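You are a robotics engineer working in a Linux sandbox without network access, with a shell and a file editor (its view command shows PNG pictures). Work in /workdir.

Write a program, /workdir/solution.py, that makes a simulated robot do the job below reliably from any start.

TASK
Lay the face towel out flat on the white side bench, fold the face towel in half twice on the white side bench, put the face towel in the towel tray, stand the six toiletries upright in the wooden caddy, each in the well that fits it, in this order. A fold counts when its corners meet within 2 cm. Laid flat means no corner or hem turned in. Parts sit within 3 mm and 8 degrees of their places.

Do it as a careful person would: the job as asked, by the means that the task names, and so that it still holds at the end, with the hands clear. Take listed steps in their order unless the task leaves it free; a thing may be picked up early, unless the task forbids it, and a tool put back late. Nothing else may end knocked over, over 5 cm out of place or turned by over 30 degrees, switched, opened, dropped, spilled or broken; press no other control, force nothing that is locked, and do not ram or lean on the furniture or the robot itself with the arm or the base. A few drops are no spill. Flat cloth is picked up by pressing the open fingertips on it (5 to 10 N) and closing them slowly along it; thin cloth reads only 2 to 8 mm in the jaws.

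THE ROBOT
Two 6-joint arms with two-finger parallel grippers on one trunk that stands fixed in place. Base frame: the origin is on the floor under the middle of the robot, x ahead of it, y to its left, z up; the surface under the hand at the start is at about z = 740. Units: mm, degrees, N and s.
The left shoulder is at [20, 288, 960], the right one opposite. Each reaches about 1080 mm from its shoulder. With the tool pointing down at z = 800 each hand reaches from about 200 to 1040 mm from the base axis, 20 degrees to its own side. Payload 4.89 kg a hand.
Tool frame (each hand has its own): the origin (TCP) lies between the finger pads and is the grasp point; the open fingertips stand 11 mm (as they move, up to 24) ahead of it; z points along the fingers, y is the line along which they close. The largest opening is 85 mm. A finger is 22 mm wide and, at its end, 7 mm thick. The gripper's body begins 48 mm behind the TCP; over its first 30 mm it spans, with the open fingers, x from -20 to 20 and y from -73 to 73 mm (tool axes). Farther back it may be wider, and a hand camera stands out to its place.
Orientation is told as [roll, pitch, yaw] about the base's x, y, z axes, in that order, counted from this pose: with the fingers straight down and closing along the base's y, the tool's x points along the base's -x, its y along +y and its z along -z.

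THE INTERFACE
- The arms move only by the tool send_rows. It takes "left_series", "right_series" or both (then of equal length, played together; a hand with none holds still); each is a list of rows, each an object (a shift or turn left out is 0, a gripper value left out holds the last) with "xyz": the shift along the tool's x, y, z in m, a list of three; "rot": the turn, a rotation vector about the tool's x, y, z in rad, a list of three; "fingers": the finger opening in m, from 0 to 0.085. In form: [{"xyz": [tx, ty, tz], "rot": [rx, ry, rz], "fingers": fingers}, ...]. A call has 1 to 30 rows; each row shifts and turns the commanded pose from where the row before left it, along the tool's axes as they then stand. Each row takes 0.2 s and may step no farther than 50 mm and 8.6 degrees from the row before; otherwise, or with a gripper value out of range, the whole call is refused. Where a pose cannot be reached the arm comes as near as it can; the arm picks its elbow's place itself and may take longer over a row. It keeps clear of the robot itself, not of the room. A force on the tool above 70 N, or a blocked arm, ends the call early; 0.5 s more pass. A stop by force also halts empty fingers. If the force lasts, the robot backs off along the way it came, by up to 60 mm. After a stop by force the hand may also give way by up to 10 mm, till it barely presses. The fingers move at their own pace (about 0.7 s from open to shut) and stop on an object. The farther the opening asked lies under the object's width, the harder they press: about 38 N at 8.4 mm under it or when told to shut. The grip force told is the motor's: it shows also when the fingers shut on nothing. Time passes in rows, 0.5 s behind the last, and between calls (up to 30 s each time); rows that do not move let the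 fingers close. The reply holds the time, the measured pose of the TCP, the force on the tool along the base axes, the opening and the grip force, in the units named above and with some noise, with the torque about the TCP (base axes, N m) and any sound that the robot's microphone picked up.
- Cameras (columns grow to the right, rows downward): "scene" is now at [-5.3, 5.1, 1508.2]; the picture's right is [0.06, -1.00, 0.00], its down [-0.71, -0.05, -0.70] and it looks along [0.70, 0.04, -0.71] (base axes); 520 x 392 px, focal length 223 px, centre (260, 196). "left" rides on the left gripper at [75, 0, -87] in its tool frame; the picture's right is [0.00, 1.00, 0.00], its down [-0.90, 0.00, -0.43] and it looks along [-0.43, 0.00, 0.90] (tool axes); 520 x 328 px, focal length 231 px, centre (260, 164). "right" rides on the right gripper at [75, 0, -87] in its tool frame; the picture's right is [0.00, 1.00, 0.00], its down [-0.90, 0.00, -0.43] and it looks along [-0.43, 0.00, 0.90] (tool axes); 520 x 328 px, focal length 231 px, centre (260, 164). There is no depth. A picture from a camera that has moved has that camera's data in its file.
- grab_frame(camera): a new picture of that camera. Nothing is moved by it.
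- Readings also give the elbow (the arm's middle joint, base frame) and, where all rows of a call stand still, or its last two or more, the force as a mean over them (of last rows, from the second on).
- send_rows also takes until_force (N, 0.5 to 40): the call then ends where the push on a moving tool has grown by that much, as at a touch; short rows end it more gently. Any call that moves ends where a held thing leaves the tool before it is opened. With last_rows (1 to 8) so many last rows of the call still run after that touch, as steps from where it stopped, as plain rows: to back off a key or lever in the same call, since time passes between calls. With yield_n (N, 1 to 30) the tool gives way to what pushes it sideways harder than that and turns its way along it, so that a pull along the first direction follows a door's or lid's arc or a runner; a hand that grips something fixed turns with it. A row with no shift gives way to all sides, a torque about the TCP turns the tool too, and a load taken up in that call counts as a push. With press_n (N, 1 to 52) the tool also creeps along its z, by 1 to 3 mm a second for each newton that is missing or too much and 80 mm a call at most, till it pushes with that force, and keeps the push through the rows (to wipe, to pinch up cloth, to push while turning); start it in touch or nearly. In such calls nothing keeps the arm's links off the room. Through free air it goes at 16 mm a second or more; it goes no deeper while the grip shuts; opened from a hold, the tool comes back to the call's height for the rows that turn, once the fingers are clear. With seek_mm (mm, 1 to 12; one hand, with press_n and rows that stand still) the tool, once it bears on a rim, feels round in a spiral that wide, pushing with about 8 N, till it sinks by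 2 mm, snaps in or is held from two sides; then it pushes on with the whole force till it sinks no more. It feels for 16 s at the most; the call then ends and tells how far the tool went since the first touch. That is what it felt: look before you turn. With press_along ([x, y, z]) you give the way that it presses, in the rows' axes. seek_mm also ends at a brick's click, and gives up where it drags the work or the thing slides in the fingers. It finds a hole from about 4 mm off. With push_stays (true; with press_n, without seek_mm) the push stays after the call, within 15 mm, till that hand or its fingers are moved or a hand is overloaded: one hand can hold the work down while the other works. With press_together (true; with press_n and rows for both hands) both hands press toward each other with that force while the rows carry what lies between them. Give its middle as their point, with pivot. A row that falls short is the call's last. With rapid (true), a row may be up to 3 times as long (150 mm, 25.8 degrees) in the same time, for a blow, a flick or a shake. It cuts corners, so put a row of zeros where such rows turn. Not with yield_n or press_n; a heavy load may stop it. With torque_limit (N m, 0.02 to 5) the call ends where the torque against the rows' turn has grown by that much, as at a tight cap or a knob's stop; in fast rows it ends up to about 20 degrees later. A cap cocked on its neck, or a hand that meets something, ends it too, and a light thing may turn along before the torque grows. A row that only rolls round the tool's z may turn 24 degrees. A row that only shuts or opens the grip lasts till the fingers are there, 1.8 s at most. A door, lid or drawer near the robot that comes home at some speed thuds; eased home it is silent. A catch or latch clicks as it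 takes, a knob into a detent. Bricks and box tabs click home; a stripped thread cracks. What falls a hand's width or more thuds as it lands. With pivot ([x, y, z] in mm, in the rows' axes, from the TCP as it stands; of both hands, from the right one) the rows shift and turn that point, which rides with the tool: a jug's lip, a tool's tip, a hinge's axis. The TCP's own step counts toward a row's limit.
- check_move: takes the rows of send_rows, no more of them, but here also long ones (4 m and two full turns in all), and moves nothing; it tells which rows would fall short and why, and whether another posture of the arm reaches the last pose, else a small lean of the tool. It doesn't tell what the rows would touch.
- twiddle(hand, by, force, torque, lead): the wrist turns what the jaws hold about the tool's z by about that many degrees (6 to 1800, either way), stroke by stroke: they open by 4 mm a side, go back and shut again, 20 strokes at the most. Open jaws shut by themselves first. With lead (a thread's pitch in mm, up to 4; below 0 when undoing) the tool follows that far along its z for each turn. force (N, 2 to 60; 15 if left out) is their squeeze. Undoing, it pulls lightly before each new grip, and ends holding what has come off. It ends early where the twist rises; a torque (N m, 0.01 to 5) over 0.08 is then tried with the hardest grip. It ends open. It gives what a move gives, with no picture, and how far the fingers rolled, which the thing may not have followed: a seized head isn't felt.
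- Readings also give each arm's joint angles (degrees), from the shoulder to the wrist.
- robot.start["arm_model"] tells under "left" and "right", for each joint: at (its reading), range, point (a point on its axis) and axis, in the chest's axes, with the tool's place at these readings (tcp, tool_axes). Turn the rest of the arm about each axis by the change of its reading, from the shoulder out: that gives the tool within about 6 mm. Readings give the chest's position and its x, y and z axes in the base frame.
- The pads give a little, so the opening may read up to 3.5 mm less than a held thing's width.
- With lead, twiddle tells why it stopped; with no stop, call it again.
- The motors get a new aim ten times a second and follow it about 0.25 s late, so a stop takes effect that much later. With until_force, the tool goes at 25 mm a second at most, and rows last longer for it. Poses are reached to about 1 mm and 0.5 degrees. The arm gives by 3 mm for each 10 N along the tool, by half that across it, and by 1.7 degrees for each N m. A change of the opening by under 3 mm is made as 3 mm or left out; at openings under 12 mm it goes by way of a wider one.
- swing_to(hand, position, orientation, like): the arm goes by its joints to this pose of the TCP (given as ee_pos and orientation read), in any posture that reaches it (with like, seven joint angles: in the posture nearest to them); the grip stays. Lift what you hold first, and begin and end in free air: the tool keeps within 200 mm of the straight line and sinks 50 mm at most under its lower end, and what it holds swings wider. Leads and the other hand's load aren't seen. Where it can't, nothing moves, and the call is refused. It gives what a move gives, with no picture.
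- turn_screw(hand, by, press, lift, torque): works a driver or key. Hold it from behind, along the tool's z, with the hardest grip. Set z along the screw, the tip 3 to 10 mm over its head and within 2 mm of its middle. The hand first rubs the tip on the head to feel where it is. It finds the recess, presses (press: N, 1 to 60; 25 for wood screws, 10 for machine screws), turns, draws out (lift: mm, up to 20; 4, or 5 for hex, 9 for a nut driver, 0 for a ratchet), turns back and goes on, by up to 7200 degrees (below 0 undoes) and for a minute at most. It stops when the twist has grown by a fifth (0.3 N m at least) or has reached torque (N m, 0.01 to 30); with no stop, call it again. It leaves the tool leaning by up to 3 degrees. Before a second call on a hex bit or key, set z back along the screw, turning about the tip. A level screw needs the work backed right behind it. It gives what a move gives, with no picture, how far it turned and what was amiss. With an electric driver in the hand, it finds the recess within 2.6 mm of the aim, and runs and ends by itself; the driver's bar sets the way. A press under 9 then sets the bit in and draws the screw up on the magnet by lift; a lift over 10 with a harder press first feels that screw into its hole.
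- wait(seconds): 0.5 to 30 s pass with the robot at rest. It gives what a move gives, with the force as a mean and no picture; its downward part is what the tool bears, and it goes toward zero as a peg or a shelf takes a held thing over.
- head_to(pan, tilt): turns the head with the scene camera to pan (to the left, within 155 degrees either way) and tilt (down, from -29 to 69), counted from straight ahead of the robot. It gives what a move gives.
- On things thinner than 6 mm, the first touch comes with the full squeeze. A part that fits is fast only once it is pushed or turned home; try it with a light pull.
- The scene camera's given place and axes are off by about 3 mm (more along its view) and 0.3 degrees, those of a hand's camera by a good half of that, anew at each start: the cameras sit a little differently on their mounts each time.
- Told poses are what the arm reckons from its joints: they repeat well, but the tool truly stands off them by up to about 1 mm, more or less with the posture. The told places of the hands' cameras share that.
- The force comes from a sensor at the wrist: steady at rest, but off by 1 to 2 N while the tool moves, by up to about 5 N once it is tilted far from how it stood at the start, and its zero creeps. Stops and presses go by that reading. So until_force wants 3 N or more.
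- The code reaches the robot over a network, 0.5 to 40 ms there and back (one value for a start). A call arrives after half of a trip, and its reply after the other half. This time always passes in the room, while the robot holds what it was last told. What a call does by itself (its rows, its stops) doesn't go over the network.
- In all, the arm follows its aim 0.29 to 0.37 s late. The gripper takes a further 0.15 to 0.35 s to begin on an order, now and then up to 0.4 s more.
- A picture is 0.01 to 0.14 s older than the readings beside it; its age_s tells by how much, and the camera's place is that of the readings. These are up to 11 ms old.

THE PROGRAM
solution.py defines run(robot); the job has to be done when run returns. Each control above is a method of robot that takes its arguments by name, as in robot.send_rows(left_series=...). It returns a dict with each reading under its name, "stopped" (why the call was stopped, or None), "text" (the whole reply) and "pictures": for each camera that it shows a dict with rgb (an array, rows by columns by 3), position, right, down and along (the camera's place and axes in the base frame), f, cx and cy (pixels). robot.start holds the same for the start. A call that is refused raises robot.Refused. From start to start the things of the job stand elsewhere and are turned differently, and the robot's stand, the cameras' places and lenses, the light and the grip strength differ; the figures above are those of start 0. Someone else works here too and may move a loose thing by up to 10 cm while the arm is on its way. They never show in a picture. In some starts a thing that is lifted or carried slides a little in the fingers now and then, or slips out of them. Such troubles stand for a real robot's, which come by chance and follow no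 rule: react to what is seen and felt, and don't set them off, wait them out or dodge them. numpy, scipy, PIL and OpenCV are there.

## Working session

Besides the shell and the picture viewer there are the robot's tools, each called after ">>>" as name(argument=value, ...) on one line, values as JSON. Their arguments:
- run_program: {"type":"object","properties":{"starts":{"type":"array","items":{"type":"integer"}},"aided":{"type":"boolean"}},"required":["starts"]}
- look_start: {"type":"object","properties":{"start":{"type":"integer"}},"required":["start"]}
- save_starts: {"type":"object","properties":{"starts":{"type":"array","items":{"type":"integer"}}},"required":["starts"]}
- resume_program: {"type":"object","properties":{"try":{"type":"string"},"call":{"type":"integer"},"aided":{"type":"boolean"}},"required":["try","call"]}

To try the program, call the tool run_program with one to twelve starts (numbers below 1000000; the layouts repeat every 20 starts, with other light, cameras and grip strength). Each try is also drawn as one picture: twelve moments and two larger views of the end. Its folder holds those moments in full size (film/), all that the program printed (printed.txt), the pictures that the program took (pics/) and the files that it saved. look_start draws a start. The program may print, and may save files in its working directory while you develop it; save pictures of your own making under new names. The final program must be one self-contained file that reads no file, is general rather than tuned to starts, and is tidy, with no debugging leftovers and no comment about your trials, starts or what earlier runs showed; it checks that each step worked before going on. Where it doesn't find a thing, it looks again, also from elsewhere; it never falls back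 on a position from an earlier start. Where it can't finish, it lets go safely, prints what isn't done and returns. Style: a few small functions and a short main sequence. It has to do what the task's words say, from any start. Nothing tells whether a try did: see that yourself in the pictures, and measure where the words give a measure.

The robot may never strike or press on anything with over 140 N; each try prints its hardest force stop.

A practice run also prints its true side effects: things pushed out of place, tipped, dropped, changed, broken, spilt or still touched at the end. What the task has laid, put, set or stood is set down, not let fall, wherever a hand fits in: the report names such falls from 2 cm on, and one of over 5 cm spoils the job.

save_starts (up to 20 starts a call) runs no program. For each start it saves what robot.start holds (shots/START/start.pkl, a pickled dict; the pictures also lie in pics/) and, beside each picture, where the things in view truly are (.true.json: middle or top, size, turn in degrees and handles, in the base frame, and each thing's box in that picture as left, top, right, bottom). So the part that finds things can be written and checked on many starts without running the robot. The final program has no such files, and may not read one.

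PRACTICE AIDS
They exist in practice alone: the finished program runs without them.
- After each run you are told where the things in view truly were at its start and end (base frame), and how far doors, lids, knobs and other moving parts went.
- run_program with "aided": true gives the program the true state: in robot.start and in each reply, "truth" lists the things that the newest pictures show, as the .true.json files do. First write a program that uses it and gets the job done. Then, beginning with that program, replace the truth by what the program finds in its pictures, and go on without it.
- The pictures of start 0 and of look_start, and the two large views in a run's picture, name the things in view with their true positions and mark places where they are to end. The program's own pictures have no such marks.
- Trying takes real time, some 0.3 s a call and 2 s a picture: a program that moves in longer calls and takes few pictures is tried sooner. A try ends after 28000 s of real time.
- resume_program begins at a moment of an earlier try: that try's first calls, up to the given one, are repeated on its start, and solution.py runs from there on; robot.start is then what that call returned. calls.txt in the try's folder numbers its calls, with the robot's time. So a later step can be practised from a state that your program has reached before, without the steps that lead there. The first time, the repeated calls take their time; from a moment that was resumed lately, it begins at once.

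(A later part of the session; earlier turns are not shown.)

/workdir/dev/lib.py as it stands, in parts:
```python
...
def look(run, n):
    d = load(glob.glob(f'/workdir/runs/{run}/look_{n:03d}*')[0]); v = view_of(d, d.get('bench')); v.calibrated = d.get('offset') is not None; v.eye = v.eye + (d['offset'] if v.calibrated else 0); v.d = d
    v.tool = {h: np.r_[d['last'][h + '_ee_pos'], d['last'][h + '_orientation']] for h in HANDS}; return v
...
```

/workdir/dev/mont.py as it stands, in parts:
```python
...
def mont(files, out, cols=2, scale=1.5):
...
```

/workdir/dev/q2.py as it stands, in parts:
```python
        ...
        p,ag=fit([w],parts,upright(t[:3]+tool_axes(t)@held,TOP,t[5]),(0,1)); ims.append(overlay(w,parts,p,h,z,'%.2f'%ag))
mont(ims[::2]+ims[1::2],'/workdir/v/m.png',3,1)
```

```bash
cd /workdir; cat src/s4_towel.py
```

```text
# ---------------------------------------------------------------- seeing the towel

TOWEL = 315.0
SPACING = 2.0

# The outline from above and from the side, the four straight sides that fit it, and how far it strays from them.
Sight = namedtuple('Sight', 'loop aslant corners stray')


def outline(view, z=TOP + 5):
    """The towel's outline, anticlockwise in even steps, and whether all of it is in sight."""
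    share = cv2.resize(view.towel(), None, fx=3, fy=3)
    patch = cv2.morphologyEx((share > 0.5).astype(np.uint8), cv2.MORPH_CLOSE, np.ones((9, 9)))
    contours = cv2.findContours(patch, cv2.RETR_EXTERNAL, cv2.CHAIN_APPROX_NONE)[0]
    contour = max(contours, key=cv2.contourArea, default=None)
    if contour is None or cv2.contourArea(contour) < 5000:
        return None, False
    pixels = (gaussian_filter1d(contour[:, 0].astype(float), 2, axis=0, mode='wrap') - 1) / 3
    loop = view.ground(pixels, z)
    run = np.r_[0, np.cumsum(np.linalg.norm(np.diff(loop, axis=0), axis=1))]
    cut_off = sample(cv2.dilate(view.hidden, np.ones((5, 5))), (pixels + 0.02 * (pixels - view.middle))[None], 1) > 0
    return np.stack([np.interp(np.arange(0, run[-1], SPACING), run, c) for c in loop.T], 1), not cut_off.any()


def overlook(hand, spot, height):
    """A pose in reach from which the spot lies in the middle of the hand camera's free view."""
    for pitch in range(10, -31, -4):
        pose = upright(spot, height, 0, pitch)
        eye, ray = np.array([[75, 0, -87], [-0.22, 0, 1]]) @ tool_axes(pose).T
        pose[:2] -= (eye + ray * (TOP - height - eye[2]) / ray[2])[:2]
        if reach_left(hand, pose) > 5:
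            break
    return pose


def see_towel(rig, near):
    """The towel's outline as the left hand sees it from above and the right hand from the side."""
    for height in (1090, 1090, 1130, 1170):
        left = overlook('left', near, height)
        rig.move({'left': [left], 'right': [overlook('right', [near[0], left[1] - 320], height)]}, width=85)
        rig.rest()
        above = rig.look('left')
        loop, whole = outline(above)
        trace('towel', whole, truth(rig))  #dbg
        centred = whole and gap(loop.mean(0), near) < 55
        near = rig.bench[:2] if loop is None else loop.mean(0)
        if centred:
            break
    if loop is None:
        raise Stuck('the towel is not on the bench')
    beside = rig.look('right')
    update(rig, [above, beside], MODELS, forget=False)
    aslant = outline(beside)[0]
    return Sight(loop, loop if aslant is None else aslant, *four_corners(loop))


def bends(loop, arm):
    """How far the outline turns outward at each of its points, between chords of this length."""
    count = int(arm / SPACING)
    return wrap(heading((np.roll(loop, -count, 0) - loop).T) - heading((loop - np.roll(loop, count, 0)).T))


def tips(loop):
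    """The indices of the outline's corners and tips."""
    bend = bends(loop, 10) + bends(loop, 24)
    return np.nonzero((bend == maximum_filter1d(bend, 21, mode='wrap')) & (bend > 85))[0]


def stretch_of(loop, first, last):
    return np.roll(loop, -first, 0)[:(last - first) % len(loop) + 1]


def sag(edge):
    """How far a stretch of outline strays from its chord."""
    along = unit(edge[-1] - edge[0])
    return abs((edge - edge[0]) @ [-along[1], along[0]]).max()


def four_corners(loop):
    """The corners of the four straight sides that fit the outline, and how far the outline strays from them."""
    box = cv2.boxPoints(cv2.minAreaRect(loop.astype(np.float32)))
    marks = sorted(int(np.argmin(np.linalg.norm(loop - corner, axis=1))) for corner in box)
    lines = []
    for first, last in zip(marks, np.roll(marks, -1)):
        side = stretch_of(loop, first, last)
        if len(side) < 20:
            return box, np.inf
        lines.append(cv2.fitLine(side[6:-6].astype(np.float32), cv2.DIST_HUBER, 0, 0.01, 0.01)[:, 0])
    corners = np.array([a[2:] + a[:2] * np.linalg.solve(np.c_[a[:2], -b[:2]] + 1e-9, b[2:] - a[2:])[0]
                        for a, b in zip(np.roll(lines, 1, 0), lines)], np.float32)
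    return corners.astype(float), max(abs(cv2.pointPolygonTest(corners, tuple(point), True)) for point in loop)


def sides(corners):
    return np.linalg.norm(np.roll(corners, -1, 0) - corners, axis=1)


def side_facing(corners, way):
    """The corners in anticlockwise order, beginning with the two ends of the side that faces this way."""
    middles = (corners + np.roll(corners, -1, 0)) / 2
    return np.roll(corners, -int(np.argmax(middles @ way)), 0)


def shape_of(rig, sight):
    """Whether the towel lies neatly, as 'flat', 'strip', 'stack' or 'stowed' in the tray; else None."""
    lengths, half = sides(side_facing(sight.corners, [1, 0])), TOWEL / 2
    tray = rig.things['tray']
    inside = abs((sight.loop - tray[:2]) @ turn(tray)[:2, :2]).max(1) < MODELS['tray'].size[0] / 2 - 4
    trace('shape', lengths, sight.stray, inside.mean())  #dbg
    shapes = {'stowed': (half, half + 3)} if inside.any() else {
        'flat': (TOWEL, TOWEL), 'strip': (TOWEL + 6, half), 'stack': (half + 5, half + 4)}
    neat = sight.stray < 10 and inside.all() == inside.any()
    return next((shape for shape, size in shapes.items() if neat and abs(lengths - size * 2).max() < 12), None)


# ---------------------------------------------------------------- handling cloth

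# point: on the cloth's edge; along: the way the edge runs toward the other hand; inward: into the cloth.
Edge = namedtuple('Edge', 'point along inward')
# depth: how far inside the edge the inner finger presses; tilt: the most that the tool leans to bring the outer
# finger down to the bench; least: what the jaws read with all these layers in them.
Pinch = namedtuple('Pinch', 'layers opening depth force tilt least')
HEM = Pinch(1, 44, 32, 6, 3, 1.5)
DOUBLE = Pinch(2, 48, 38, 6, 20, 5)
STACK = Pinch(4, 72, 58, 10, 27, 12)
TOP_LAYER = Pinch(1, 38, 52, 6, 0, 1.5)


def firmer(pinch, misses):
    """The pinch with more cloth under it and more force, after it has missed."""
    more = min(misses, 2)
    return pinch._replace(opening=pinch.opening + 6 * more, depth=pinch.depth + 6 * more, force=pinch.force + 1.5 * more)


def crossing(corners, share, skew=0.0):
    """The edge at this share of the first side, and the distance from it to the opposite side."""
    point = corners[0] + share * (corners[1] - corners[0])
    across = corners[3] + (share + skew) * (corners[2] - corners[3]) - point
    inward = unit(across)
    return Edge(point, np.array([inward[1], -inward[0]]), inward), np.linalg.norm(across)


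def pinch_pose(hand, edge, yaw, pinch, z=TOP + 3, width=None):
    """The pose with the inner fingertip on the cloth at z, tilted so that the outer one comes down to the bench."""
    width = width or pinch.opening
    tilt = min(np.arcsin(2.5 * pinch.layers / (width + 7)), np.radians(pinch.tilt))
    middle = edge.point + edge.inward * (pinch.depth - width / 2 * np.cos(tilt))
    homeward = edge.along * np.sign(edge.along @ ([60, 420 * SIDE[hand]] - middle))
    return tips_at(hand, middle, z - width / 2 * np.sin(tilt), yaw, -np.degrees(tilt) * edge.inward, width,
                   10 * homeward + 2.5 * edge.inward)


def cloth_yaws(rig, hand, edge, pinch, later=lambda yaw: []):
    """Both yaws of the tool that can pinch an edge, each with its room there and at later poses, as (room, yaw)."""
    points = hand_points(pinch.opening)
    return [(min(15, *(ease(rig, hand, pose, points) for pose in [pinch_pose(hand, edge, yaw, pinch), *later(yaw)]))
             - abs(yaw + 45) / 100, yaw) for yaw in wrap(heading(edge.along) + np.array([0, 180]))]


def cloth_yaw(rig, hand, edge, pinch):
    return max(cloth_yaws(rig, hand, edge, pinch))[1]


def holds(rig, hand, pinch):
    return pinch.least < rig.width(hand) < 30


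def edge_shift(view, edge, layers):
    """How far inside its expected place the towel's edge is seen, or None."""
    across = np.arange(-30, 25, 0.5)
    spots = edge.point + across[:, None] * edge.inward + np.arange(-8, 9, 2)[:, None, None] * edge.along
    pixels = view.pixels(np.dstack([spots, np.full(spots.shape[:2], TOP + 5.5 * layers)]))
    begins = np.argmax(sample(view.towel(), pixels) > 0.5, axis=1)
    clear = sample(view.hidden, pixels, 1)[np.arange(len(begins)), begins - 5] == 0
    found = across[begins[(begins > 5) & clear]]
    trace('edge', len(found), len(found) and np.median(found))  #dbg
    return np.median(found) if len(found) > 3 else None


def pinch_edge(rig, hand, edge, yaw, pinch, thickness):
    """Looks where the edge is, presses the fingertips on the cloth and closes them slowly along it."""
    if not travel(rig, hand, pinch_pose(hand, edge, yaw, pinch, TOP + 70), pinch.opening):
        return False
    rig.rest()
    shift = edge_shift(rig.look(hand), edge, pinch.layers)
    if shift is None:
        return False
    edge = edge._replace(point=edge.point + shift * edge.inward)
    widths = np.linspace(pinch.opening, 4 * pinch.layers, 9)
    poses = [pinch_pose(hand, edge, yaw, pinch, TOP + thickness, width) for width in widths]
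    if not rig.move({hand: [shifted(poses[0], up=15), poses[0]]}, step=20):
        return False
    closing = [{**rows_between(a, b, 1)[0], 'fingers': width / 1000} for a, b, width in zip(poses, poses[1:], widths[1:])]
    rig.send({hand: [{}] * (3 + thickness // 2) + closing
              + [{'fingers': 0, 'xyz': [0.001, 0, 0]}, {'xyz': [-0.001, 0, 0]}, {}]}, press_n=pinch.force)
    trace('pinched', hand, rig.width(hand), rig.pose(hand), rig.force(hand), rig.now['stopped'])  #dbg
    return holds(rig, hand, pinch)


def pinch_both(rig, edges, yaws, pinch, thickness):
    """Pinches the nearer edge, leans that hand out of the way, and pinches the other."""
    first, second = sorted(HANDS, key=lambda hand: edges[hand].point[0])
    rig.move({hand: [tips_at(hand, edges[hand].point + [0, 230 * SIDE[hand]], 910, yaws[hand])] for hand in HANDS})
    if not pinch_edge(rig, first, edges[first], yaws[first], pinch, thickness):
        return False
    if gap(edges[first].point, edges[second].point) < 260:
        away = unit(unit(edges[first].point - edges[second].point) + [0, 0.5 * SIDE[first]])
        rig.move({first: [leaned(shifted(rig.pose(first), 10 * away, 5), 25 * away)]})
    return pinch_edge(rig, second, edges[second], yaws[second], pinch, thickness)


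def let_go(rig, hands, onward, opening=50):
    """Pins the cloth with the trailing finger and opens the leading one, so that the edge unrolls forward."""
    series = {}
    for hand in hands:
        widths = np.linspace(min(rig.width(hand), opening), opening, 6)
        step = np.r_[onward, 0] @ tool_axes(rig.pose(hand)) * (widths[1] - widths[0]) / 2000
        series[hand] = [{}] * 3 + [{'fingers': width / 1000, 'xyz': step.tolist()} for width in widths[1:]] + [{}] * 2
    rig.send(series, press_n=3)
    rig.move({hand: [shifted(rig.pose(hand), up=up) for up in (25, 120)] for hand in hands}, step=25)


# ---------------------------------------------------------------- the tray

def see_tray(rig):
    for _ in range(2):
        rig.move({'left': [overlook('left', rig.things['tray'], 990)]}, width=85)
        rig.rest()
        pose = find([rig.look('left')], 'tray', rig.bench, rig.things['tray'])
        if pose is not None:
            rig.things['tray'] = pose
            return pose
        survey(rig, ['tray'], forget=False)
    raise Stuck('the tray is not to be found')


def slide_tray(rig, goal):
    """Slides the tray along the bench by its near rim until it is seen at the goal."""
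    def rim(pose, yaw):
        return tips_at('left', pose[:2] - 110.5 * toward(yaw), TOP + 12, yaw - 90)

    for _ in range(4):
        tray = see_tray(rig)
        yaw, twist = wrap(tray[5], 90), wrap(goal[5] - tray[5], 90)
        trace('tray', tray, goal)  #dbg
        if gap(tray, goal) < 8 and abs(twist) < 3:
            return
        start = rim(tray, yaw)
        if travel(rig, 'left', shifted(start, up=25), 22) and rig.move({'left': [start]}, step=5, until_force=6):
            rig.grip(['left'], 0)
            if rig.width('left') > 1 and rig.move({'left': [rim(goal, yaw + twist)]}, step=15):
                rig.things['tray'] = goal
            rig.grip(['left'], 16)
        rig.move({'left': [shifted(rig.pose('left'), up=80)]})
    raise Stuck('the tray does not slide')


def tray_spot(rig, end):
    """A place for the tray at the bench's left end: at the back (1), out of the way, or at the front (-1)."""
    return upright(placed([end * (BENCH[0] / 2 - 125), BENCH[1] / 2 - 102, 0], rig.bench), yaw=rig.bench[5])


# ---------------------------------------------------------------- laying it flat

def free_place(rig):
    """The middle of the clearest place at the bench's front for the flat towel and the hands around it."""
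    middles = np.linspace(-250, 300, 276)
    rooms = 30 - abs(middles) / 100
    for name, pose in rig.things.items():
        rim = placed(oblong(*MODELS[name].size[:2], 0, 1), pose)
        rim = (np.linspace(rim, np.roll(rim, 1, 0), 30).reshape(-1, 3) - rig.bench[:3]) @ turn(rig.bench)
        aside = abs(rim[:, 1] - middles[:, None]) - TOWEL / 2 - (55 if name in TOILETRIES else 25)
        rooms = np.minimum(rooms, np.maximum(aside, rim[:, 0] + BENCH[0] / 2 - TOWEL - 60).min(1))
    for hand in HANDS:
        far = [placed([TOWEL - BENCH[0] / 2, middle + TOWEL / 2 * SIDE[hand], 0], rig.bench) for middle in middles]
        rooms = np.minimum(rooms, [reach_left(hand, upright(xy, TOP + 30)) + 10 for xy in far])
    trace('place', rooms.max(), middles[rooms.argmax()])  #dbg
    return placed([(TOWEL - BENCH[0]) / 2 + 12, middles[rooms.argmax()], 0], rig.bench)[:2]


def edge_at(loop, index, way):
    """The edge that leaves a tip of the outline forward (1) or backward (-1)."""
    along = unit(loop[(index + 20 * way) % len(loop)] - loop[(index + 2 * way) % len(loop)])
    return Edge(loop[(index + 7 * way) % len(loop)], along, way * np.array([-along[1], along[0]]))


def tip_pairs(loop, aslant):
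    """Pairs of tips to lift the towel by, with their promise: low, sharp ones with a hem between rank first."""
    fine, coarse = bends(loop, 8), bends(loop, 24)
    worth = {}
    for k in tips(loop):
        parallax = np.linalg.norm(aslant - loop[k], axis=1).min()
        worth[k] = min(fine[k] / 55, 1) * min(coarse[k] / 85, 1) / (1 + (parallax / 20) ** 2)
    for first, last in itertools.permutations(worth, 2):
        between, length = stretch_of(loop, first, last), gap(loop[first], loop[last])
        if len(between) <= len(loop) / 2 and length > 140:
            hem = np.exp(-(sag(between) / 25) ** 2 - ((length - TOWEL) / 40) ** 2)
            promise = (worth[first] + worth[last]) * (2 * hem + (1 if length < TOWEL + 20 else 0.5))
            promise -= between[:, 0].mean() / 1000
            yield promise, (edge_at(loop, first, 1), edge_at(loop, last, -1))


def straightening(edges, hand):
    """The turn of a hand that brings its edge in line with the other hand, and both across the bench."""
    chord = heading(edges['right'].point - edges['left'].point)
    return wrap(-90 - chord) + wrap(chord + 90 - 90 * SIDE[hand] - heading(edges[hand].along))


def between_hands(edges, yaws):
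    """The room between the two grippers, cameras and all, while the towel hangs from them."""
    widths = [(hand_points(10) @ tool_axes(upright((0, 0), yaw=yaws[hand] + straightening(edges, hand)))[1]
               * -SIDE[hand]).max() for hand in HANDS]
    return gap(edges['left'].point, edges['right'].point) - 12 - sum(widths)


def plan_lift(rig, pair, place):
    """Shares two edges between the hands and chooses their yaws, as (room, edges, yaws)."""
    options = []
    ends = {hand: place + [TOWEL / 2 - 28, (TOWEL / 2 - 15) * SIDE[hand]] for hand in HANDS}
    for edges in (dict(zip(HANDS, pair)), dict(zip(HANDS, pair[::-1]))):
        across = unit(edges['left'].point - edges['right'].point)[1]
        for choice in itertools.product(*(cloth_yaws(rig, hand, edges[hand], HEM, lambda yaw: [
                tips_at(hand, ends[hand], TOP + 10, yaw + straightening(edges, hand))]) for hand in HANDS)):
            rooms, yaws = [room for room, _ in choice], {hand: yaw for hand, (_, yaw) in zip(HANDS, choice)}
            room = min(*rooms, between_hands(edges, yaws))
            if across > -0.6:
                options.append((room + 5 * across + sum(rooms) / 100, room, edges, yaws))
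    trace('pair', *max(options, key=lambda option: option[0])[1::2])  #dbg
    return max(options, key=lambda option: option[0])[1:]


def hang_out(rig, edges, yaws, place):
    """Lifts the towel, turns it to hang across the bench and pulls its top edge straight."""
    start = {hand: rig.pose(hand) for hand in HANDS}
    chord = start['left'][:2] - start['right'][:2]
    middle, half = start['right'][:2] + chord / 2, np.linalg.norm(chord) / 2
    ways = {hand: [shifted(start[hand], up=60)] for hand in HANDS}
    for hand, share in itertools.product(HANDS, (0.25, 0.5, 0.75, 1)):
        spoke = toward(heading(chord) + share * wrap(90 - heading(chord)))
        xy = middle + share * (place - [60, 0] - middle) + SIDE[hand] * (half - 4) * spoke
        ways[hand].append(np.r_[xy, np.interp(share, (0, 0.5, 1), (830, 1040, 1095)), (1 - share) * start[hand][3:5],
                                yaws[hand] + share * straightening(edges, hand)])
    if rig.move(ways) and all(holds(rig, hand, HEM) for hand in HANDS):
        rig.rest()
        rig.move({hand: [shifted(ways[hand][-1], [0, (TOWEL / 2 - half + 4) * SIDE[hand]])] for hand in HANDS},
                 step=5, until_force=4)
        trace('stretched', gap(rig.pose('left'), rig.pose('right')), rig.force('left'), rig.force('right'), rig.width('left'), rig.width('right'))  #dbg


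def draw_over_edge(rig, place):
    """Lowers the hanging towel in front of the bench and draws it up over the edge; if it slips, just lays it down."""
    front, end = rig.bench[0] - BENCH[0] / 2, place[0] + TOWEL / 2 - 28
    half = gap(rig.pose('left'), rig.pose('right')) / 2 - 2
    path = [(front - 55, 1060), (front - 55, 790), (front + 145, 772), (end - 15, 770), (end, TOP + 10)]
    ways = {hand: [tips_at(hand, (x, place[1] + half * SIDE[hand]), z, rig.pose(hand)[5]) for x, z in path]
            for hand in HANDS}
    if not (all(holds(rig, hand, HEM) for hand in HANDS) and rig.move(ways)):
        rig.move({hand: way[-2:] for hand, way in ways.items()})


def spread(rig, sight, misses):
    """Hangs the towel out by two of its tips and lays it down again; tells whether it got hold of them."""
    if gap(rig.things['tray'], tray_spot(rig, 1)) > 15:
        slide_tray(rig, tray_spot(rig, 1))
    place = free_place(rig)
    plans = [(promise, *plan_lift(rig, pair, place)) for promise, pair in tip_pairs(sight.loop, sight.aslant)]
    plans = sorted((plan for plan in plans if plan[1] > -3), key=lambda plan: -plan[0] - min(plan[1] - 5, 0) / 5)
    if not plans:
        return False
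    edges, yaws = plans[misses // 2 % len(plans)][2:]
    taken = pinch_both(rig, edges, yaws, firmer(HEM, misses % 2 * 2), 21)
    if taken:
        hang_out(rig, edges, yaws, place)
        draw_over_edge(rig, place)
    let_go(rig, HANDS, [1, 0])
    return taken


def shake_out(rig, sight, misses):
    """Lifts the towel by a corner of its top layer, so that its folds fall open, and lays it along the front."""
    edge = edge_at(sight.loop, int(np.argmax(sight.loop @ toward(145 + 90 * (misses // 3)))), 1)
    pinch = firmer(TOP_LAYER, misses % 3)
    yaw = cloth_yaw(rig, 'left', edge, pinch)
    park(rig, 'right')
    taken = pinch_edge(rig, 'left', edge, yaw, pinch, 28)
    if taken:
        front = placed([100 - BENCH[0] / 2, 0, 0], rig.bench)[:2]
        way = [(edge.point, 900), (front, 1170), (front + [0, 40], 960), (front + [0, 230], TOP + 15)]
        rig.move({'left': [tips_at('left', xy, z, yaw) for xy, z in way]}, step=35)
    let_go(rig, ['left'], -edge.inward)
    return taken


def lay_flat(rig, sight, folded):
    """Spreads the towel until it is seen flat; it is shaken out first if it is folded, or if spreading does not help."""
    rounds = misses = 0
    for _ in range(24):
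        taken = (shake_out if folded else spread)(rig, sight, misses)
        sight = see_towel(rig, sight.loop.mean(0))
        trace('stage', shape_of(rig, sight), 0)  #dbg
        if shape_of(rig, sight) == 'flat':
            return sight
        rounds, misses = (rounds + 1, 0) if taken else (rounds, misses + 1)
        if taken if folded else rounds > 4 or misses > 3:
            folded, rounds, misses = not folded, 0, 0
    raise Stuck('the towel does not come to lie flat')
```

```bash
cd /workdir; cat src/s5_fold.py; cat dev/dbg.py dev/m_toil.py dev/m_fold.py dev/m_x.py dev/ed.py dev/lib.py dev/q7.py dev/q6.py; ls runs | tail -20
```

```text
# ---------------------------------------------------------------- folding

# How far past the opposite edge a fold of one or two layers is laid, since it draws back when let go.
OVERSHOOT = {1: 12, 2: 8}


def fold_over(rig, crossings, yaws, pinch):
    """Carries pinched edges over in an arc, lays them by sight on the edges opposite and slips out."""
    def at(hand, run, height, lean):
        edge = crossings[hand][0]
        return tips_at(hand, edge.point + run * edge.inward, TOP + height, yaws[hand], lean * edge.inward)

    ends = {hand: length - pinch.depth + OVERSHOOT[pinch.layers] for hand, (_, length) in crossings.items()}
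    arc = [(0.17, 45, 0), (0.33, 103, 10), (0.54, 123, 25), (0.75, 88, 38), (0.9, 45, 45)]
    rig.move({hand: [at(hand, share * ends[hand], *rest) for share, *rest in arc] for hand in ends}, step=30)
    rig.rest()
    for hand, (edge, length) in crossings.items():
        opposite = Edge(edge.point + length * edge.inward, edge.along, -edge.inward)
        ends[hand] -= edge_shift(rig.look(hand), opposite, pinch.layers) or 0
    low = 11 + 9 * pinch.layers
    rig.move({hand: [at(hand, ends[hand], low, 45)] for hand in ends}, step=10)
    rig.look('scene'); trace('before', truth(rig), {h: at(h, ends[h], low, 45)[:3] + 24 * tool_axes(rig.pose(h))[:, 2] for h in ends}, [rig.width(h) for h in ends])  #dbg
    rig.grip(ends, 14 + 5 * pinch.layers)
    rig.move({hand: [at(hand, ends[hand] + pinch.depth + 15, low, 45)] for hand in ends}, step=8)
    rig.move({hand: [at(hand, ends[hand] + pinch.depth + 30, 140, 20)] for hand in ends})


def fold_toward_front(rig, corners, misses):
    """Lays the far hem on the near one, a little to the left, as that layer is the inner one in the next fold."""
    corners, pinch = side_facing(corners, [1, 0]), firmer(HEM, misses)
    crossings = {'left': crossing(corners, 0.95, 0.014), 'right': crossing(corners, 0.05, 0.014)}
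    edges = {hand: edge for hand, (edge, _) in crossings.items()}
    yaws = {hand: cloth_yaw(rig, hand, edges[hand], pinch) for hand in HANDS}
    taken = pinch_both(rig, edges, yaws, pinch, 9)
    if taken:
        fold_over(rig, crossings, yaws, pinch)
    else:
        let_go(rig, HANDS, -edges['left'].inward)
    return taken


def fold_toward_left(rig, corners, misses):
    """Lays the strip's right end on its left end."""
    (edge, length), pinch = crossing(side_facing(corners, [0, -1]), 0.48), firmer(DOUBLE, misses)
    yaw = cloth_yaw(rig, 'left', edge, pinch)
    park(rig, 'right')
    taken = pinch_edge(rig, 'left', edge, yaw, pinch, 15)
    if taken:
        fold_over(rig, {'left': (edge, length)}, {'left': yaw}, pinch)
    else:
        let_go(rig, ['left'], -edge.inward)
    return taken


def turn_round(rig, corners, misses):
    """Slides the folded towel round under the open fingertips, till its last crease faces the tray's front place."""
    yaw = heading(crossing(side_facing(corners, [0, -1]), 0.5)[0].inward) - 180
    start = tips_at('left', corners.mean(0), TOP + 24, wrap(yaw), width=85)
    park(rig, 'right')
    if not (travel(rig, 'left', shifted(start, up=36), 85) and rig.move({'left': [start]}, step=15)):
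        return False
    rig.send({'left': [{}] * 7}, press_n=6 + 2 * misses)
    goal, z = tray_spot(rig, -1)[:2] - [0, 234], rig.pose('left')[2]
    turned = rig.move({'left': [upright(goal, z, -90), upright(goal, z, 90)]}, step=15, press_n=6 + 2 * misses)
    rig.move({'left': [shifted(rig.pose('left'), up=80)]})
    return turned


def draw_into_tray(rig, corners, misses):
    """Sets the tray beside the folded towel and draws the towel in by the crease that holds all its layers."""
    (edge, length), pinch = crossing(side_facing(corners, [0, 1]), 0.5), firmer(STACK, misses)
    onward = -edge.inward
    park(rig, 'right')
    slide_tray(rig, tray_spot(rig, -1))
    yaw = cloth_yaw(rig, 'left', edge, pinch)
    taken = pinch_edge(rig, 'left', edge, yaw, pinch, 26)
    if taken:
        start = edge.point - (pinch.depth - 5) * onward
        end = rig.things['tray'][:2] + (length / 2 - pinch.depth + 12) * onward
        way = [(start + 10 * onward, 28), (start + 50 * onward, 55), (end - 70 * onward, 50), (end - 15 * onward, 38), (end, 20)]
        rig.move({'left': [tips_at('left', xy, TOP + z, yaw) for xy, z in way]}, step=15)
    let_go(rig, ['left'], onward, 60)
    return taken


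def fold_and_stow(rig, sight):
    """Goes through the steps from the flat towel on, as long as it is seen to have the shape that it should."""
    shape = 'flat'
    for step, result in ((fold_toward_front, 'strip'), (fold_toward_left, 'stack'), (turn_round, 'stack'),
                         (draw_into_tray, 'stowed')):
        for misses in range(3):
            taken = step(rig, sight.corners, misses)
            sight = see_towel(rig, sight.loop.mean(0))
            before, shape = shape, shape_of(rig, sight)
            trace('stage', shape, step.__name__, taken)  #dbg
            if taken or shape != before:
                break
        if not taken or shape != result:
            break
    return sight, taken and shape


def put_towel_away(rig):
    """Lays the towel flat, folds it and puts it in the tray; begins anew whenever a step has come out badly."""
    home = rig.things['tray']
    slide_tray(rig, tray_spot(rig, 1))
    sight = see_towel(rig, rig.bench[:2])
    for attempt in range(8):
        sight = lay_flat(rig, sight, attempt > 0 and shape_of(rig, sight) != 'flat')
        sight, shape = fold_and_stow(rig, sight)
        if CYCLE(rig, shape): continue  #dbg
        if shape == 'stowed':
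            return slide_tray(rig, home)
    raise Stuck('the towel is not folded in the tray')


import pickle, time, os
_T0 = time.time(); _LOG = open('log.txt', 'w'); _N = [0]; _RIG = [None]
def _fmt(a):
    if isinstance(a, dict): return ' '.join(k[0] + _fmt(v) for k, v in a.items())
    if isinstance(a, (np.ndarray, list, tuple)): return '[' + ','.join(_fmt(x) for x in a) + ']'
    if isinstance(a, (float, np.floating)): return ('%.2f' if abs(a) < 1 else '%.1f' if abs(a) < 100 else '%.0f') % a
    return str(a)
def trace(*a):
    r = _RIG[0]; print('%d/%d' % (r.now['clock'] if r else 0, time.time() - _T0), *[_fmt(x) for x in a], file=_LOG, flush=True)
def keep(rig, cam, pic, offset):
    _RIG[0] = rig
    pickle.dump({'pic': pic, 'offset': offset, 'bench': rig.bench, 'things': rig.things, 'truth': getattr(rig, 'truth', None), 'last': {k: v for k, v in rig.now.items() if k not in ('pictures', 'arm_model')}}, open('look_%03d_%s.pkl' % (_N[0], cam), 'wb'))
    trace('look', _N[0], cam); _N[0] += 1
def truth(rig):
    t = getattr(rig, 'truth', None) or []
    t = t.get('things', t) if isinstance(t, dict) else t
    t = next((x for x in t if x['name'] == 'face towel'), None)
    return t and str((t['own_corners'], t['lies_open'], t['top_z'])).replace('.0', '').replace(' ', '')
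TRUE = {'toner bottle': 'toner bottle', 'face oil bottle': 'face oil', 'mask brush': 'mask brush', 'mask jar': 'mask jar', 'wrapped face soap': 'face soap', 'balm stick': 'balm stick', 'wooden caddy': 'caddy', 'towel tray': 'tray'}
def from_truth(rig):
    t = rig.truth; t = t.get('things', t) if isinstance(t, dict) else t
    for x in t:
        c = x.get('centre') or x.get('top')
        if x['name'] in TRUE: rig.things[TRUE[x['name']]] = upright(c, yaw=x['yaw'])
        if x['name'] == 'white side bench': rig.bench = upright(c)
        if x['name'] == 'pink pyjama shorts': rig.bench = upright((round((c[0] + 126) / 50) * 50 - 2.5, c[1] + 606))
def resumed(robot):
    rig = Rig(robot); rig.rest(); _RIG[0] = rig
    for cam in ('scene', 'left', 'right'): rig.look(cam); from_truth(rig)
    return rig
def note(rig, text, cam='right'):
    rig.look(cam); trace('NOTE', _N[0] - 1, text, truth(rig), rig.pose('left'), rig.width('left'))

def item_truth(rig, name):
    t = getattr(rig, 'truth', None) or []
    t = t.get('things', t) if isinstance(t, dict) else t
    return next((str([x['centre'], x['yaw']]).replace('.0', '').replace(' ', '') for x in t if TRUE.get(x['name']) == name and 'centre' in x), None)
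def CYCLE(*a): return False
LOOP = [None]
def free_spot(rig):
    spots = [placed([x, y, 0], rig.bench) for x in range(-190, 161, 25) for y in range(-400, 101, 25)]
    return max(spots, key=lambda spot: min(clearance(rig, spot[None]), reach_left('right', upright(spot, 800)), 130, -cv2.pointPolygonTest(LOOP[0], tuple(spot[:2]), True)))
def run(robot):
    rig = Rig(robot)
    locate_bench(rig)
    survey(rig, list(MODELS))
    LOOP[0] = outline(rig.look('left'))[0].astype(np.float32)
    try:
        fill_caddy(rig)
    except Stuck as e:
        print(e)
def run(robot):
    rig = Rig(robot)
    locate_bench(rig)
    survey(rig, list(MODELS))
    calibrate(rig, 'left', 'tray')
    try:
        put_towel_away(rig)
        see_towel(rig, rig.things['tray'][:2]); trace('stage', 'home', 'home')
    except Stuck as e:
        print(e)
def CYCLE(rig, shape):
    if rig.now['clock'] > 1100 and shape != 'stowed': raise Stuck('enough')
    return rig.now['clock'] < 400
def CYCLE(*a): return False
def pick():
    import os
    for k in range(99):
        try: os.mkdir('/tmp/variant_%d' % k); return k
        except FileExistsError: pass
def run(robot):
    rig = resumed(robot); K = pick(); trace('variant', K)
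    t = eval(truth(rig)); near = np.array(t[0])[0, :2] + [-70, 80]
    sight = see_towel(rig, near); note(rig, 'start%d' % K, 'left')
    park(rig, 'right')
    P, keep = [(Pinch(6.5, True, 66, 50, 12, 40, 7), 1), (Pinch(4, True, 72, 60, 9, 27, 9), 0), (Pinch(6.5, True, 56, 42, 12, 40, 7), 1), (Pinch(5.5, True, 80, 64, 12, 40, 7), 1)][K]
    edge, length = crossing(side_facing(sight.corners, [0, 1]), 0.5)
    onward = -edge.inward
    yaw = cloth_yaw(rig, 'left', edge, P)[1]
    widths = np.linspace(P.opening, 16, 9)
    poses = [pinch_pose('left', edge, yaw, P, TOP + 28, w) for w in widths]
    travel(rig, 'left', pinch_pose('left', edge, yaw, P, TOP + 70), P.opening)
    rig.move({'left': [shifted(poses[0], up=15), poses[0]]}, step=20)
    closing = [{**rows_between(a, b, 1)[0], 'fingers': width / 1000} for a, b, width in zip(poses, poses[1:], widths[1:])]
    rig.send({'left': [{}] * 11 + closing + [{'fingers': 0, 'xyz': [0.001, 0, 0]}, {'xyz': [-0.001, 0, 0]}, {}]}, press_n=P.force)
    note(rig, 'pinched', 'left')
    p = rig.pose('left'); lean = 25 * keep * onward
    start = edge.point - (P.depth - 5) * onward
    end = rig.things['tray'][:2] + (length / 2 - P.depth + 8) * onward
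    way = [(start + 10 * onward, 28), (start + 50 * onward, 55), (end - 70 * onward, 50), (end - 15 * onward, 38), (end, 20)]
    rig.move({'left': [tips_at('left', xy, TOP + z, yaw, lean) for xy, z in way[:2]]}, step=15); note(rig, 'lifted', 'left')
    rig.move({'left': [tips_at('left', xy, TOP + z, yaw, lean) for xy, z in way[2:]]}, step=15); note(rig, 'drawn', 'left')
    let_go(rig, ['left'], onward, 60)
    sight = see_towel(rig, rig.things['tray'][:2]); note(rig, 'end', 'left'); stage_of(rig, sight)
def sub(p, *pairs):
    p='/workdir/src/'+p; s=open(p).read()
    for a,b in pairs:
        assert s.count(a)==1,(p,a,s.count(a)); s=s.replace(a,b)
    open(p,'w').write(s)
def redef(p, name, text):
    """replace a top-level def"""
    import re
    p='/workdir/src/'+p; s=open(p).read()
    m=re.search(r'^def %s\(.*?(?=^\S|\Z)'%name, s, re.S|re.M) if False else None
    a=s.index('def %s('%name); m=re.search(r'\n\n\n(?=\S)|\n*\Z', s[a:]); b=a+m.start()
    s=s[:a]+text.strip('\n')+s[b:] if text.strip() else s[:a]+s[b:].lstrip('\n')
    open(p,'w').write(s)
import glob, pickle, sys, time
def trace(*a): pass
for f in sorted(glob.glob('/workdir/src/s[0-9]*.py')): exec(compile(open(f).read(), f, 'exec'))
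from layouts import layout, ITEMS as NAMES
from mont import mont
np.set_printoptions(precision=1, suppress=True, linewidth=200)
def load(f): return pickle.load(open(f, 'rb'))
def view_of(d, bench=None):
    v = View(d['pic'], bench); v.rgb = d['pic']['rgb']; l = d['last']
    for h in HANDS: v.hide_hand(np.r_[l[h + '_ee_pos'], l[h + '_orientation']], l[h + '_gripper_width'])
    return v
def overlay(v, parts, pose, half=45, k=3, text=''):
    c = np.round(v.pixels(placed(np.vstack([p[1] for p in parts]).mean(0), pose))).astype(int)
    M = np.array([[k, 0, -k * (c[0] - half)], [0, k, -k * (c[1] - half)]], float)
    im = cv2.warpAffine(v.rgb[..., ::-1], M, (2 * half * k, 2 * half * k), flags=cv2.INTER_CUBIC)
    P, N = edges(v, parts, pose, v.hidden)
    for u in v.pixels(placed(P, pose)):
        q = np.round(M @ [*u, 1]).astype(int)
        if 0 <= q[0] < im.shape[1] and 0 <= q[1] < im.shape[0]: im[q[1], q[0]] = (0, 0, 255)
    cv2.putText(im, text, (2, 12), 0, .42, (255, 0, 0)); return im
def look(run, n):
    d = load(glob.glob(f'/workdir/runs/{run}/look_{n:03d}*')[0]); v = view_of(d, d.get('bench')); v.calibrated = d.get('offset') is not None; v.eye = v.eye + (d['offset'] if v.calibrated else 0); v.d = d
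    v.tool = {h: np.r_[d['last'][h + '_ee_pos'], d['last'][h + '_orientation']] for h in HANDS}; return v
def draw(v, items, k=2):
    im = cv2.resize(v.rgb[..., ::-1], None, fx=k, fy=k, interpolation=cv2.INTER_CUBIC)
    for parts, pose in items:
        P, N = edges(v, parts, pose, v.hidden)
        for u in v.pixels(placed(P, pose)): cv2.circle(im, tuple(np.round((u + .5) * k - .5).astype(int).tolist()), 0, (0, 0, 255), -1)
    return im
def topdown(v, c, half=220, k=1.0, z=745):
    n = int(2 * half * k); a = (half - (np.arange(n) + .5) / k)
    grid = np.stack(np.meshgrid(c[0] + a, c[1] + a, [z], indexing='ij'), -1)[:, :, 0]
    px = v.pixels(grid).astype(np.float32)
    im = cv2.remap(np.ascontiguousarray(v.rgb[..., ::-1]), px[..., 0], px[..., 1], cv2.INTER_CUBIC)
    to = lambda p: (int((half - (p[1] - c[1])) * k), int((half - (p[0] - c[0])) * k))
    return im, to
import sys,glob
for r in sorted(glob.glob('/workdir/runs/'+sys.argv[1])):
    out=[]; first=False
    for l in open(r+'/log.txt'):
        w=l.split(); t=w[0].split('/')[0]
        if w[1]=='held': out.append('\n   %s %s'%(t,w[3][:4] if w[2] in('mask','face') else w[2][:4])); first=True
        if w[1]=='hover' and first: out.append('z%s/%s dw%s'%(w[-2],w[-1],w[4])); first=False
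        if w[1]=='lowered': out.append('L%.0f'%eval(w[3])[2])
        if 'left the tool' in l: out.append('LEFT@%s row%s'%(t,w[5]))
        if w[1]=='aside': out.append('aside%.0f'%eval(w[2])[2])
        if w[1]=='after' and w[4]!='False': out.append('OK'+w[4])
    s=' '.join(out).split('\n'); print(r[-11:],len(s)-1,'picks')
    for x in s[1:]:
        w=x.split()
        if 'LEFT' in x or abs(float(w[2][1:].split('/')[0]))>1.5 or float(w[2].split('/')[1])<0.55 or x.count(' L')>1: print(x)
from lib import *
NM={'face oil bottle':'face oil','wrapped face soap':'face soap','wooden caddy':'caddy','towel tray':'tray'}
def scene(s):
    L=layout(s); rig=Rig.__new__(Rig); rig.bench=upright(L['bench']); rig.things={}
    for n,x in L.items():
        m=NM.get(n,n)
        if m in MODELS: rig.things[m]=upright(x.get('centre') or x['top'],yaw=x['yaw'])
    return rig
if __name__=='__main__':
  for s in range(20):
    rig=scene(s); t=time.time(); loose=[n for n in TOILETRIES if n in rig.things]
    if 'caddy' not in rig.things: continue
    out=[]
    for n in best_order(rig,loose):
        room,w,pick=plan(rig,n); out.append('%s %.0f w%d p%d'%(n.split()[-1][:4] if 'oil' in n or 'soap' in n or 'mask' in n else n[:4],room,w,pick[4])); rig.things[n]=seat(rig,n)
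    print(s,'%.0fs'%(time.time()-t),' | '.join(out))
034_start17
034_start3
034_start5
034_start8
035_start2
036_start2
037_start2
038_start2
039_start10
039_start13
039_start15
039_start16
039_start6
039_start7
040_start42
040_start48
040_start50
040_start61
040_start76
040_start97
```

```bash
cd /workdir; for s in 42 48 50 61 76 97; do echo $s; ls runs/040_start$s/look_* | wc -l; done; sed -n 1,90p runs/040_start48/log.txt | cut -c1-200
```

```text
42
228
48
157
50
258
61
221
76
170
97
171
0/1 look 0 scene
1/3 move None l[757,314,1080,0.00,10.0,0.00] r[757,-146,1080,0.00,10.0,0.00] l[-0.25,-0.14,0.30] r[-0.15,-0.04,0.00]
1/4 look 1 left
1/5 look 2 right
1/5 bench [791,95.5,740,0.00,0.00,-0.08]
3/7 move None l[721,256,1080,0.00,10.0,0.00] r[721,-204,1080,0.00,10.0,0.00] l[0.90,1.1,-0.60] r[1.1,1.3,-0.20]
3/8 look 3 left
3/9 look 4 right
3/9 find mask jar [0.38,[657,-131,740,0.00,0.00,0.00]]
3/9 find face soap [0.84,[725,-235,740,0.00,0.00,93.3]]
3/9 find balm stick [0.50,[586,-200,740,0.00,0.00,0.00]]
3/9 find face oil [0.46,[749,-141,740,0.00,0.00,65.4]]
3/9 find mask brush [0.45,[592,-254,740,0.00,0.00,0.00]]
3/9 find toner bottle [0.69,[651,-236,740,0.00,0.00,0.00]]
3/9 find caddy [0.71,[898,-192,740,0.00,0.00,33.1]]
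3/9 find tray [0.85,[716,363,740,0.00,0.00,4.3]]
3/11 look 5 left
7/15 move None l[500,470,1050,0.00,0.00,0.00] l[-0.30,-2.2,-0.60]
7/15 travel 35.6 1
11/20 move None r[898,-192,900,0.00,0.00,-75.0] r[-1.8,-1.7,-0.60]
12/22 look 6 right
12/22 find caddy [0.84,[901,-188,740,0.00,0.00,33.0]]
12/22 travel 35.6 1
14/25 move None r[898,-192,900,0.00,0.00,0.00] r[0.08,0.29,0.20]
16/27 look 7 right
16/27 find caddy [0.84,[899,-190,740,0.00,0.00,33.0]]
16/27 travel 35.6 1
18/31 move None r[898,-192,900,0.00,0.00,75.0] r[0.38,0.09,-0.20]
19/33 look 8 right
19/33 find caddy [0.84,[901,-193,740,0.00,0.00,33.1]]
19/33 calibrate right [-1.9,0.07,-1.6,901,-190] [-0.09,0.02,0.32,0.14,0.06,-0.14,-0.05,-0.08,-0.17]
19/35 order [4,[mask jar,balm stick,mask brush,toner bottle,face soap,face oil]] 17
19/35 plan mask jar 9.0 48 [657,-131,780,0.00,0.00,0.00]
19/35 travel 32.3 2
24/42 move None r[657,-131,855,0.00,0.00,0.00] r[-1.4,-0.58,1.3]
26/45 look 9 right
26/45 find mask jar [0.70,[658,-131,740,0.00,0.00,0.00]]
26/45 find face soap [0,None]
26/45 find balm stick [0.73,[588,-200,740,0.00,0.00,0.00]]
26/45 find face oil [0,None]
26/45 find mask brush [0.46,[594,-254,740,0.00,0.00,0.00]]
26/45 find toner bottle [0.63,[654,-235,740,0.00,0.00,0.00]]
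26/45 find caddy [0,None]
29/49 move None r[658,-131,780,0.00,0.00,0.00] r[0.65,-0.34,-0.80]
31/53 gripped mask jar 47.2
33/56 look 10 right
33/56 held mask jar [0.33,0.75,39.6] 0.88 [0.42,0.48]
33/56 travel 25.4 3
37/66 move None r[864,-247,851,0.00,0.00,0.00] r[0.15,-0.21,0.90]
39/71 move None r[864,-247,816,0.00,0.00,0.00] r[-0.05,0.59,-0.40]
40/74 look 11 right
40/74 find face soap [0,None]
40/74 find balm stick [0,None]
40/74 find face oil [0,None]
40/74 find mask brush [0,None]
40/74 find toner bottle [0,None]
40/74 find caddy [0,None]
40/74 hover mask jar 0.00 [0.00,0.07,0.02] 0.95 0.88 0.02 0.94
42/77 move None r[865,-248,806,0.10,0.20,-0.30] r[-0.55,0.33,-0.48]
43/78 move None r[865,-248,806,0.10,0.20,-0.30] r[0.65,-0.87,0.12]
45/84 move stopped in row 8 (right hand): the force on the tool changed by as much as was asked; the commanded pose now lies on the row's line, as far along as the tool got r[865,-248,787,0.10,0.20,-0
45/84 lowered [0,0] [0.25,0.33,0.12] [0.50,0.30,-0.10]
45/85 look 12 right
45/85 hover mask jar 0.00 [0.00,0.17,0.06] 0.74 0.88 0.03 0.69
48/89 move None r[864,-247,864,0.10,0.10,-0.30] r[0.50,0.10,-0.30]
49/91 look 13 right
49/91 after mask jar 0.33 [1.5,0.49,0.00,0.00,0.00,0.00] [[864,-247,767],-148]
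49/93 order [4,[balm stick,mask brush,toner bottle,face soap,face oil]] 16
49/93 plan balm stick 6.7 29 [584,-198,785,0.00,-16.0,-30.0]
49/93 travel 15.0 1
54/98 move None r[584,-198,860,0.00,-16.0,-30.0] r[-0.13,-1.3,0.80]
55/101 look 14 right
55/101 find face soap [0,None]
55/101 find balm stick [0.72,[588,-200,740,0.00,0.00,0.00]]
55/101 find face oil [0,None]
55/101 find mask brush [0,None]
55/101 find toner bottle [0.63,[654,-234,740,0.00,0.00,0.00]]
55/101 find caddy [0,None]
59/105 move None r[585,-198,785,0.00,-16.0,-30.0] r[0.23,0.24,-0.07]
61/108 gripped balm stick 28.8
62/110 look 15 right
62/110 held balm stick [8.5,0.72,44.3] 0.85 [0.70,1.0]
62/110 travel 11.1 3
67/121 move None r[972,-174,856,0.00,-16.1,0.00] r[0.83,-0.39,-0.77]
69/125 move None r[972,-174,821,0.00,-16.1,0.00] r[-0.97,-0.69,-0.97]
70/128 look 16 right
70/128 find face soap [0,None]
70/128 find face oil [0,None]
70/128 find mask brush [0,None]
70/128 find toner bottle [0,None]
```

```bash
cd /workdir; cd dev; python3 q7.py '040*' | cut -c1-160; cat layouts.py; cat mont.py; ls ../runs/040_start61 | grep -v look_; cat ../runs/040_start61/printed.txt
```

```text
040_start42 24 picks
   62 soap z-3.3/0.94 dw0.00 LEFT@73 row20 aside18 
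   155 soap z0.24/0.96 dw0.00 L13 L13 L13 L13 L13 L13 L13 L13 L13 L13 L13 L13 L13 L13 L13 aside0 
   250 soap z0.20/1.0 dw0.00 L13 L13 L13 L13 L13 L13 L13 L13 L13 L13 L13 L13 L13 L13 L13 aside0 
   340 soap LEFT@342 row5 z4.0/0.12 dw-22.0 aside87 
   365 soap z0.21/0.98 dw0.00 L13 L13 L13 L-0 aside-0 
   466 soap z-3.2/1.0 dw0.00 aside4 
   547 soap z0.67/0.94 dw0.00 L0 LEFT@565 row21 aside18 
   688 soap LEFT@689 row5 z2.8/0.00 dw-22.0 aside90 
   717 soap z-1.9/0.96 dw0.00 L16 L16 L16 L16 L16 L16 L16 L16 L16 L16 L16 L16 L16 L16 L16 aside6 
   1070 soap z-1.9/0.96 dw0.00 L2 aside3 
040_start48 22 picks
   405 brus z0.20/0.72 dw0.00 L12 L13 L12 L0 aside-1 
   501 brus z-0.26/0.85 dw0.00 L12 L-0 aside-1 
   674 brus z-0.15/0.80 dw0.00 L11 L-0 aside-1 
   857 soap z0.24/0.98 dw0.00 L13 L13 L13 L-0 aside0 
   909 soap z0.33/0.98 dw0.00 L13 L0 aside0
040_start50 24 picks
   314 balm z0.28/0.52 dw0.00 aside-0 
   355 balm z0.18/0.68 dw0.00 L11 L-0 LEFT@377 row24 aside-3 
   412 oil z0.61/0.84 dw0.00 L13 L-0 OK0.27 
   507 brus z-0.31/0.71 dw0.00 L11 L-0 aside1 
   561 brus LEFT@562 row5 z-2.1/0.23 dw-22.1 aside75 
   784 tone LEFT@787 row11 z-2.1/0.19 dw-35.9 aside71 
   814 tone z-2.0/1.0 dw0.00 L2 aside2 
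040_start61 13 picks
   61 soap z-6.8/0.51 dw0.00 LEFT@73 row15 aside3 
   331 brus z0.81/0.35 dw-0.30 aside5 
   477 brus z-0.03/0.84 dw0.00 L11 L13 L-0 aside0 
   533 brus z-0.07/0.88 dw0.00 L12 L13 L5 L17 L17 aside6 
   630 brus z-0.22/0.88 dw0.00 L12 L13 L0 aside-0 
040_start76 24 picks
   156 soap z0.34/0.98 dw0.00 L13 L13 L13 L-0 aside0 
   295 soap z0.29/1.0 dw0.00 L13 L13 L-0 aside0 
   345 soap z0.37/1.0 dw0.00 L13 L13 L13 L0 aside-1 
   524 soap z0.43/0.98 dw0.00 L13 L13 L13 L-0 aside0 
   620 soap z0.09/0.90 dw0.00 L13 L13 L13 L13 L13 L0 aside-0 
   812 soap z0.41/0.96 dw0.00 L13 L13 L13 L0 aside0 
   863 soap z0.56/0.92 dw0.00 L13 L13 L13 L0 aside0 
   915 soap z0.19/0.90 dw0.00 L13 L13 L13 L0 aside0 
040_start97 24 picks
   102 soap z0.51/0.94 dw0.00 L13 L0 aside0 
   318 soap z-5.0/0.94 dw0.00 aside8 
   356 soap z-2.4/0.92 dw0.00 L3 aside2 
   523 soap z-3.8/0.91 dw0.00 aside4 
   561 soap z-3.6/0.72 dw0.00 aside4 
   972 soap z-3.9/0.85 dw0.00 aside4
import json, numpy as np
def layout(s):
    th={}
    for c in ['scene','left','right']:
        for t in json.load(open(f'/workdir/shots/{s}/pics/000_{c}.true.json'))['things']:
            th.setdefault(t['name'],t)
    p=th['pink pyjama shorts']['centre']
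    th['bench']=(round((p[0]+126)/50)*50-2.5, p[1]+606)
    return th
ITEMS=['toner bottle','face oil bottle','mask brush','mask jar','wrapped face soap','balm stick']
def rect(c,sx,sy,yaw,n=30):
    a=np.radians(yaw); R=np.array([[np.cos(a),-np.sin(a)],[np.sin(a),np.cos(a)]])
    t=np.linspace(-.5,.5,n); P=np.concatenate([np.c_[t*sx,0*t+k*sy] for k in(-.5,.5)]+[np.c_[0*t+k*sx,t*sy] for k in(-.5,.5)])
    return P@R.T+np.array(c[:2])
import sys, cv2, numpy as np, os
def mont(files, out, cols=2, scale=1.5):
    ims=[]
    for f in files:
        im=cv2.imread(f) if isinstance(f,str) else f
        im=cv2.resize(im,None,fx=scale,fy=scale,interpolation=cv2.INTER_CUBIC if scale>1 else cv2.INTER_AREA)
        if isinstance(f,str): cv2.putText(im,os.path.basename(f)[:-4],(4,14),0,0.5,(0,0,255),1)
        ims.append(im)
    H=max(i.shape[0] for i in ims); W=max(i.shape[1] for i in ims)
    ims=[cv2.copyMakeBorder(i,0,H-i.shape[0],0,W-i.shape[1],0) for i in ims]
    while len(ims)%cols: ims.append(np.zeros_like(ims[0]))
    cv2.imwrite(out,np.vstack([np.hstack(ims[i:i+cols]) for i in range(0,len(ims),cols)]))
if __name__=='__main__':
    mont(sys.argv[4:],sys.argv[1],int(sys.argv[2]),float(sys.argv[3]))
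calls.txt
film
film.png
log.txt
pics
printed.txt
solution.py
not in the caddy: face soap, face oil
```

```bash
cd /workdir/dev; cat > r1.py <<'EOF'
from lib import *
import re
def hovers(glb):
    for r in sorted(glob.glob('/workdir/runs/'+glb)):
        run=r.split('/')[-1]; n=None; first=False
        for l in open(r+'/log.txt'):
            w=l.split()
            if w[1]=='look': n=int(w[2])
            if w[1]=='held': first=True; nh=n
            if w[1]=='hover' and first:
                first=False; yield run,nh,n,' '.join(w[2:4])
def tr(d,name):
    t=d['truth']; t=t.get('things',t) if isinstance(t,dict) else t
    return next((x for x in t if x['name']==name),None)
if __name__=='__main__':
    H=list(hovers('040*')); print(len(H))
    seen=set(); ims=[]
    for run,nh,n,name in H:
        if (run,name) in seen: continue
        seen.add((run,name)); print(run,nh,n,name)
        v=look(run,n); im=v.rgb[...,::-1].copy(); cv2.putText(im,'%s %d %s'%(run[9:],n,name),(3,12),0,.45,(0,0,255)); ims.append(im)
    mont(ims[:12],'/workdir/v/m.png',3,1)
EOF
python3 r1.py
```

```text
131
040_start42 14 15 mask jar
040_start42 19 20 face soap
040_start48 10 11 mask jar
040_start48 15 16 balm stick
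040_start48 48 49 mask brush
040_start48 130 131 toner bottle
040_start48 135 136 face soap
040_start50 10 11 mask jar
040_start50 15 16 face soap
040_start50 27 28 balm stick
040_start50 74 75 face oil
040_start50 87 88 mask brush
040_start50 125 126 toner bottle
040_start61 14 15 mask jar
040_start61 19 20 face soap
040_start61 31 32 balm stick
040_start61 65 66 face oil
040_start61 74 75 toner bottle
040_start61 79 80 mask brush
040_start76 10 11 mask jar
040_start76 15 16 balm stick
040_start76 20 21 mask brush
040_start76 25 26 face soap
040_start97 12 13 mask jar
040_start97 17 18 face soap
```

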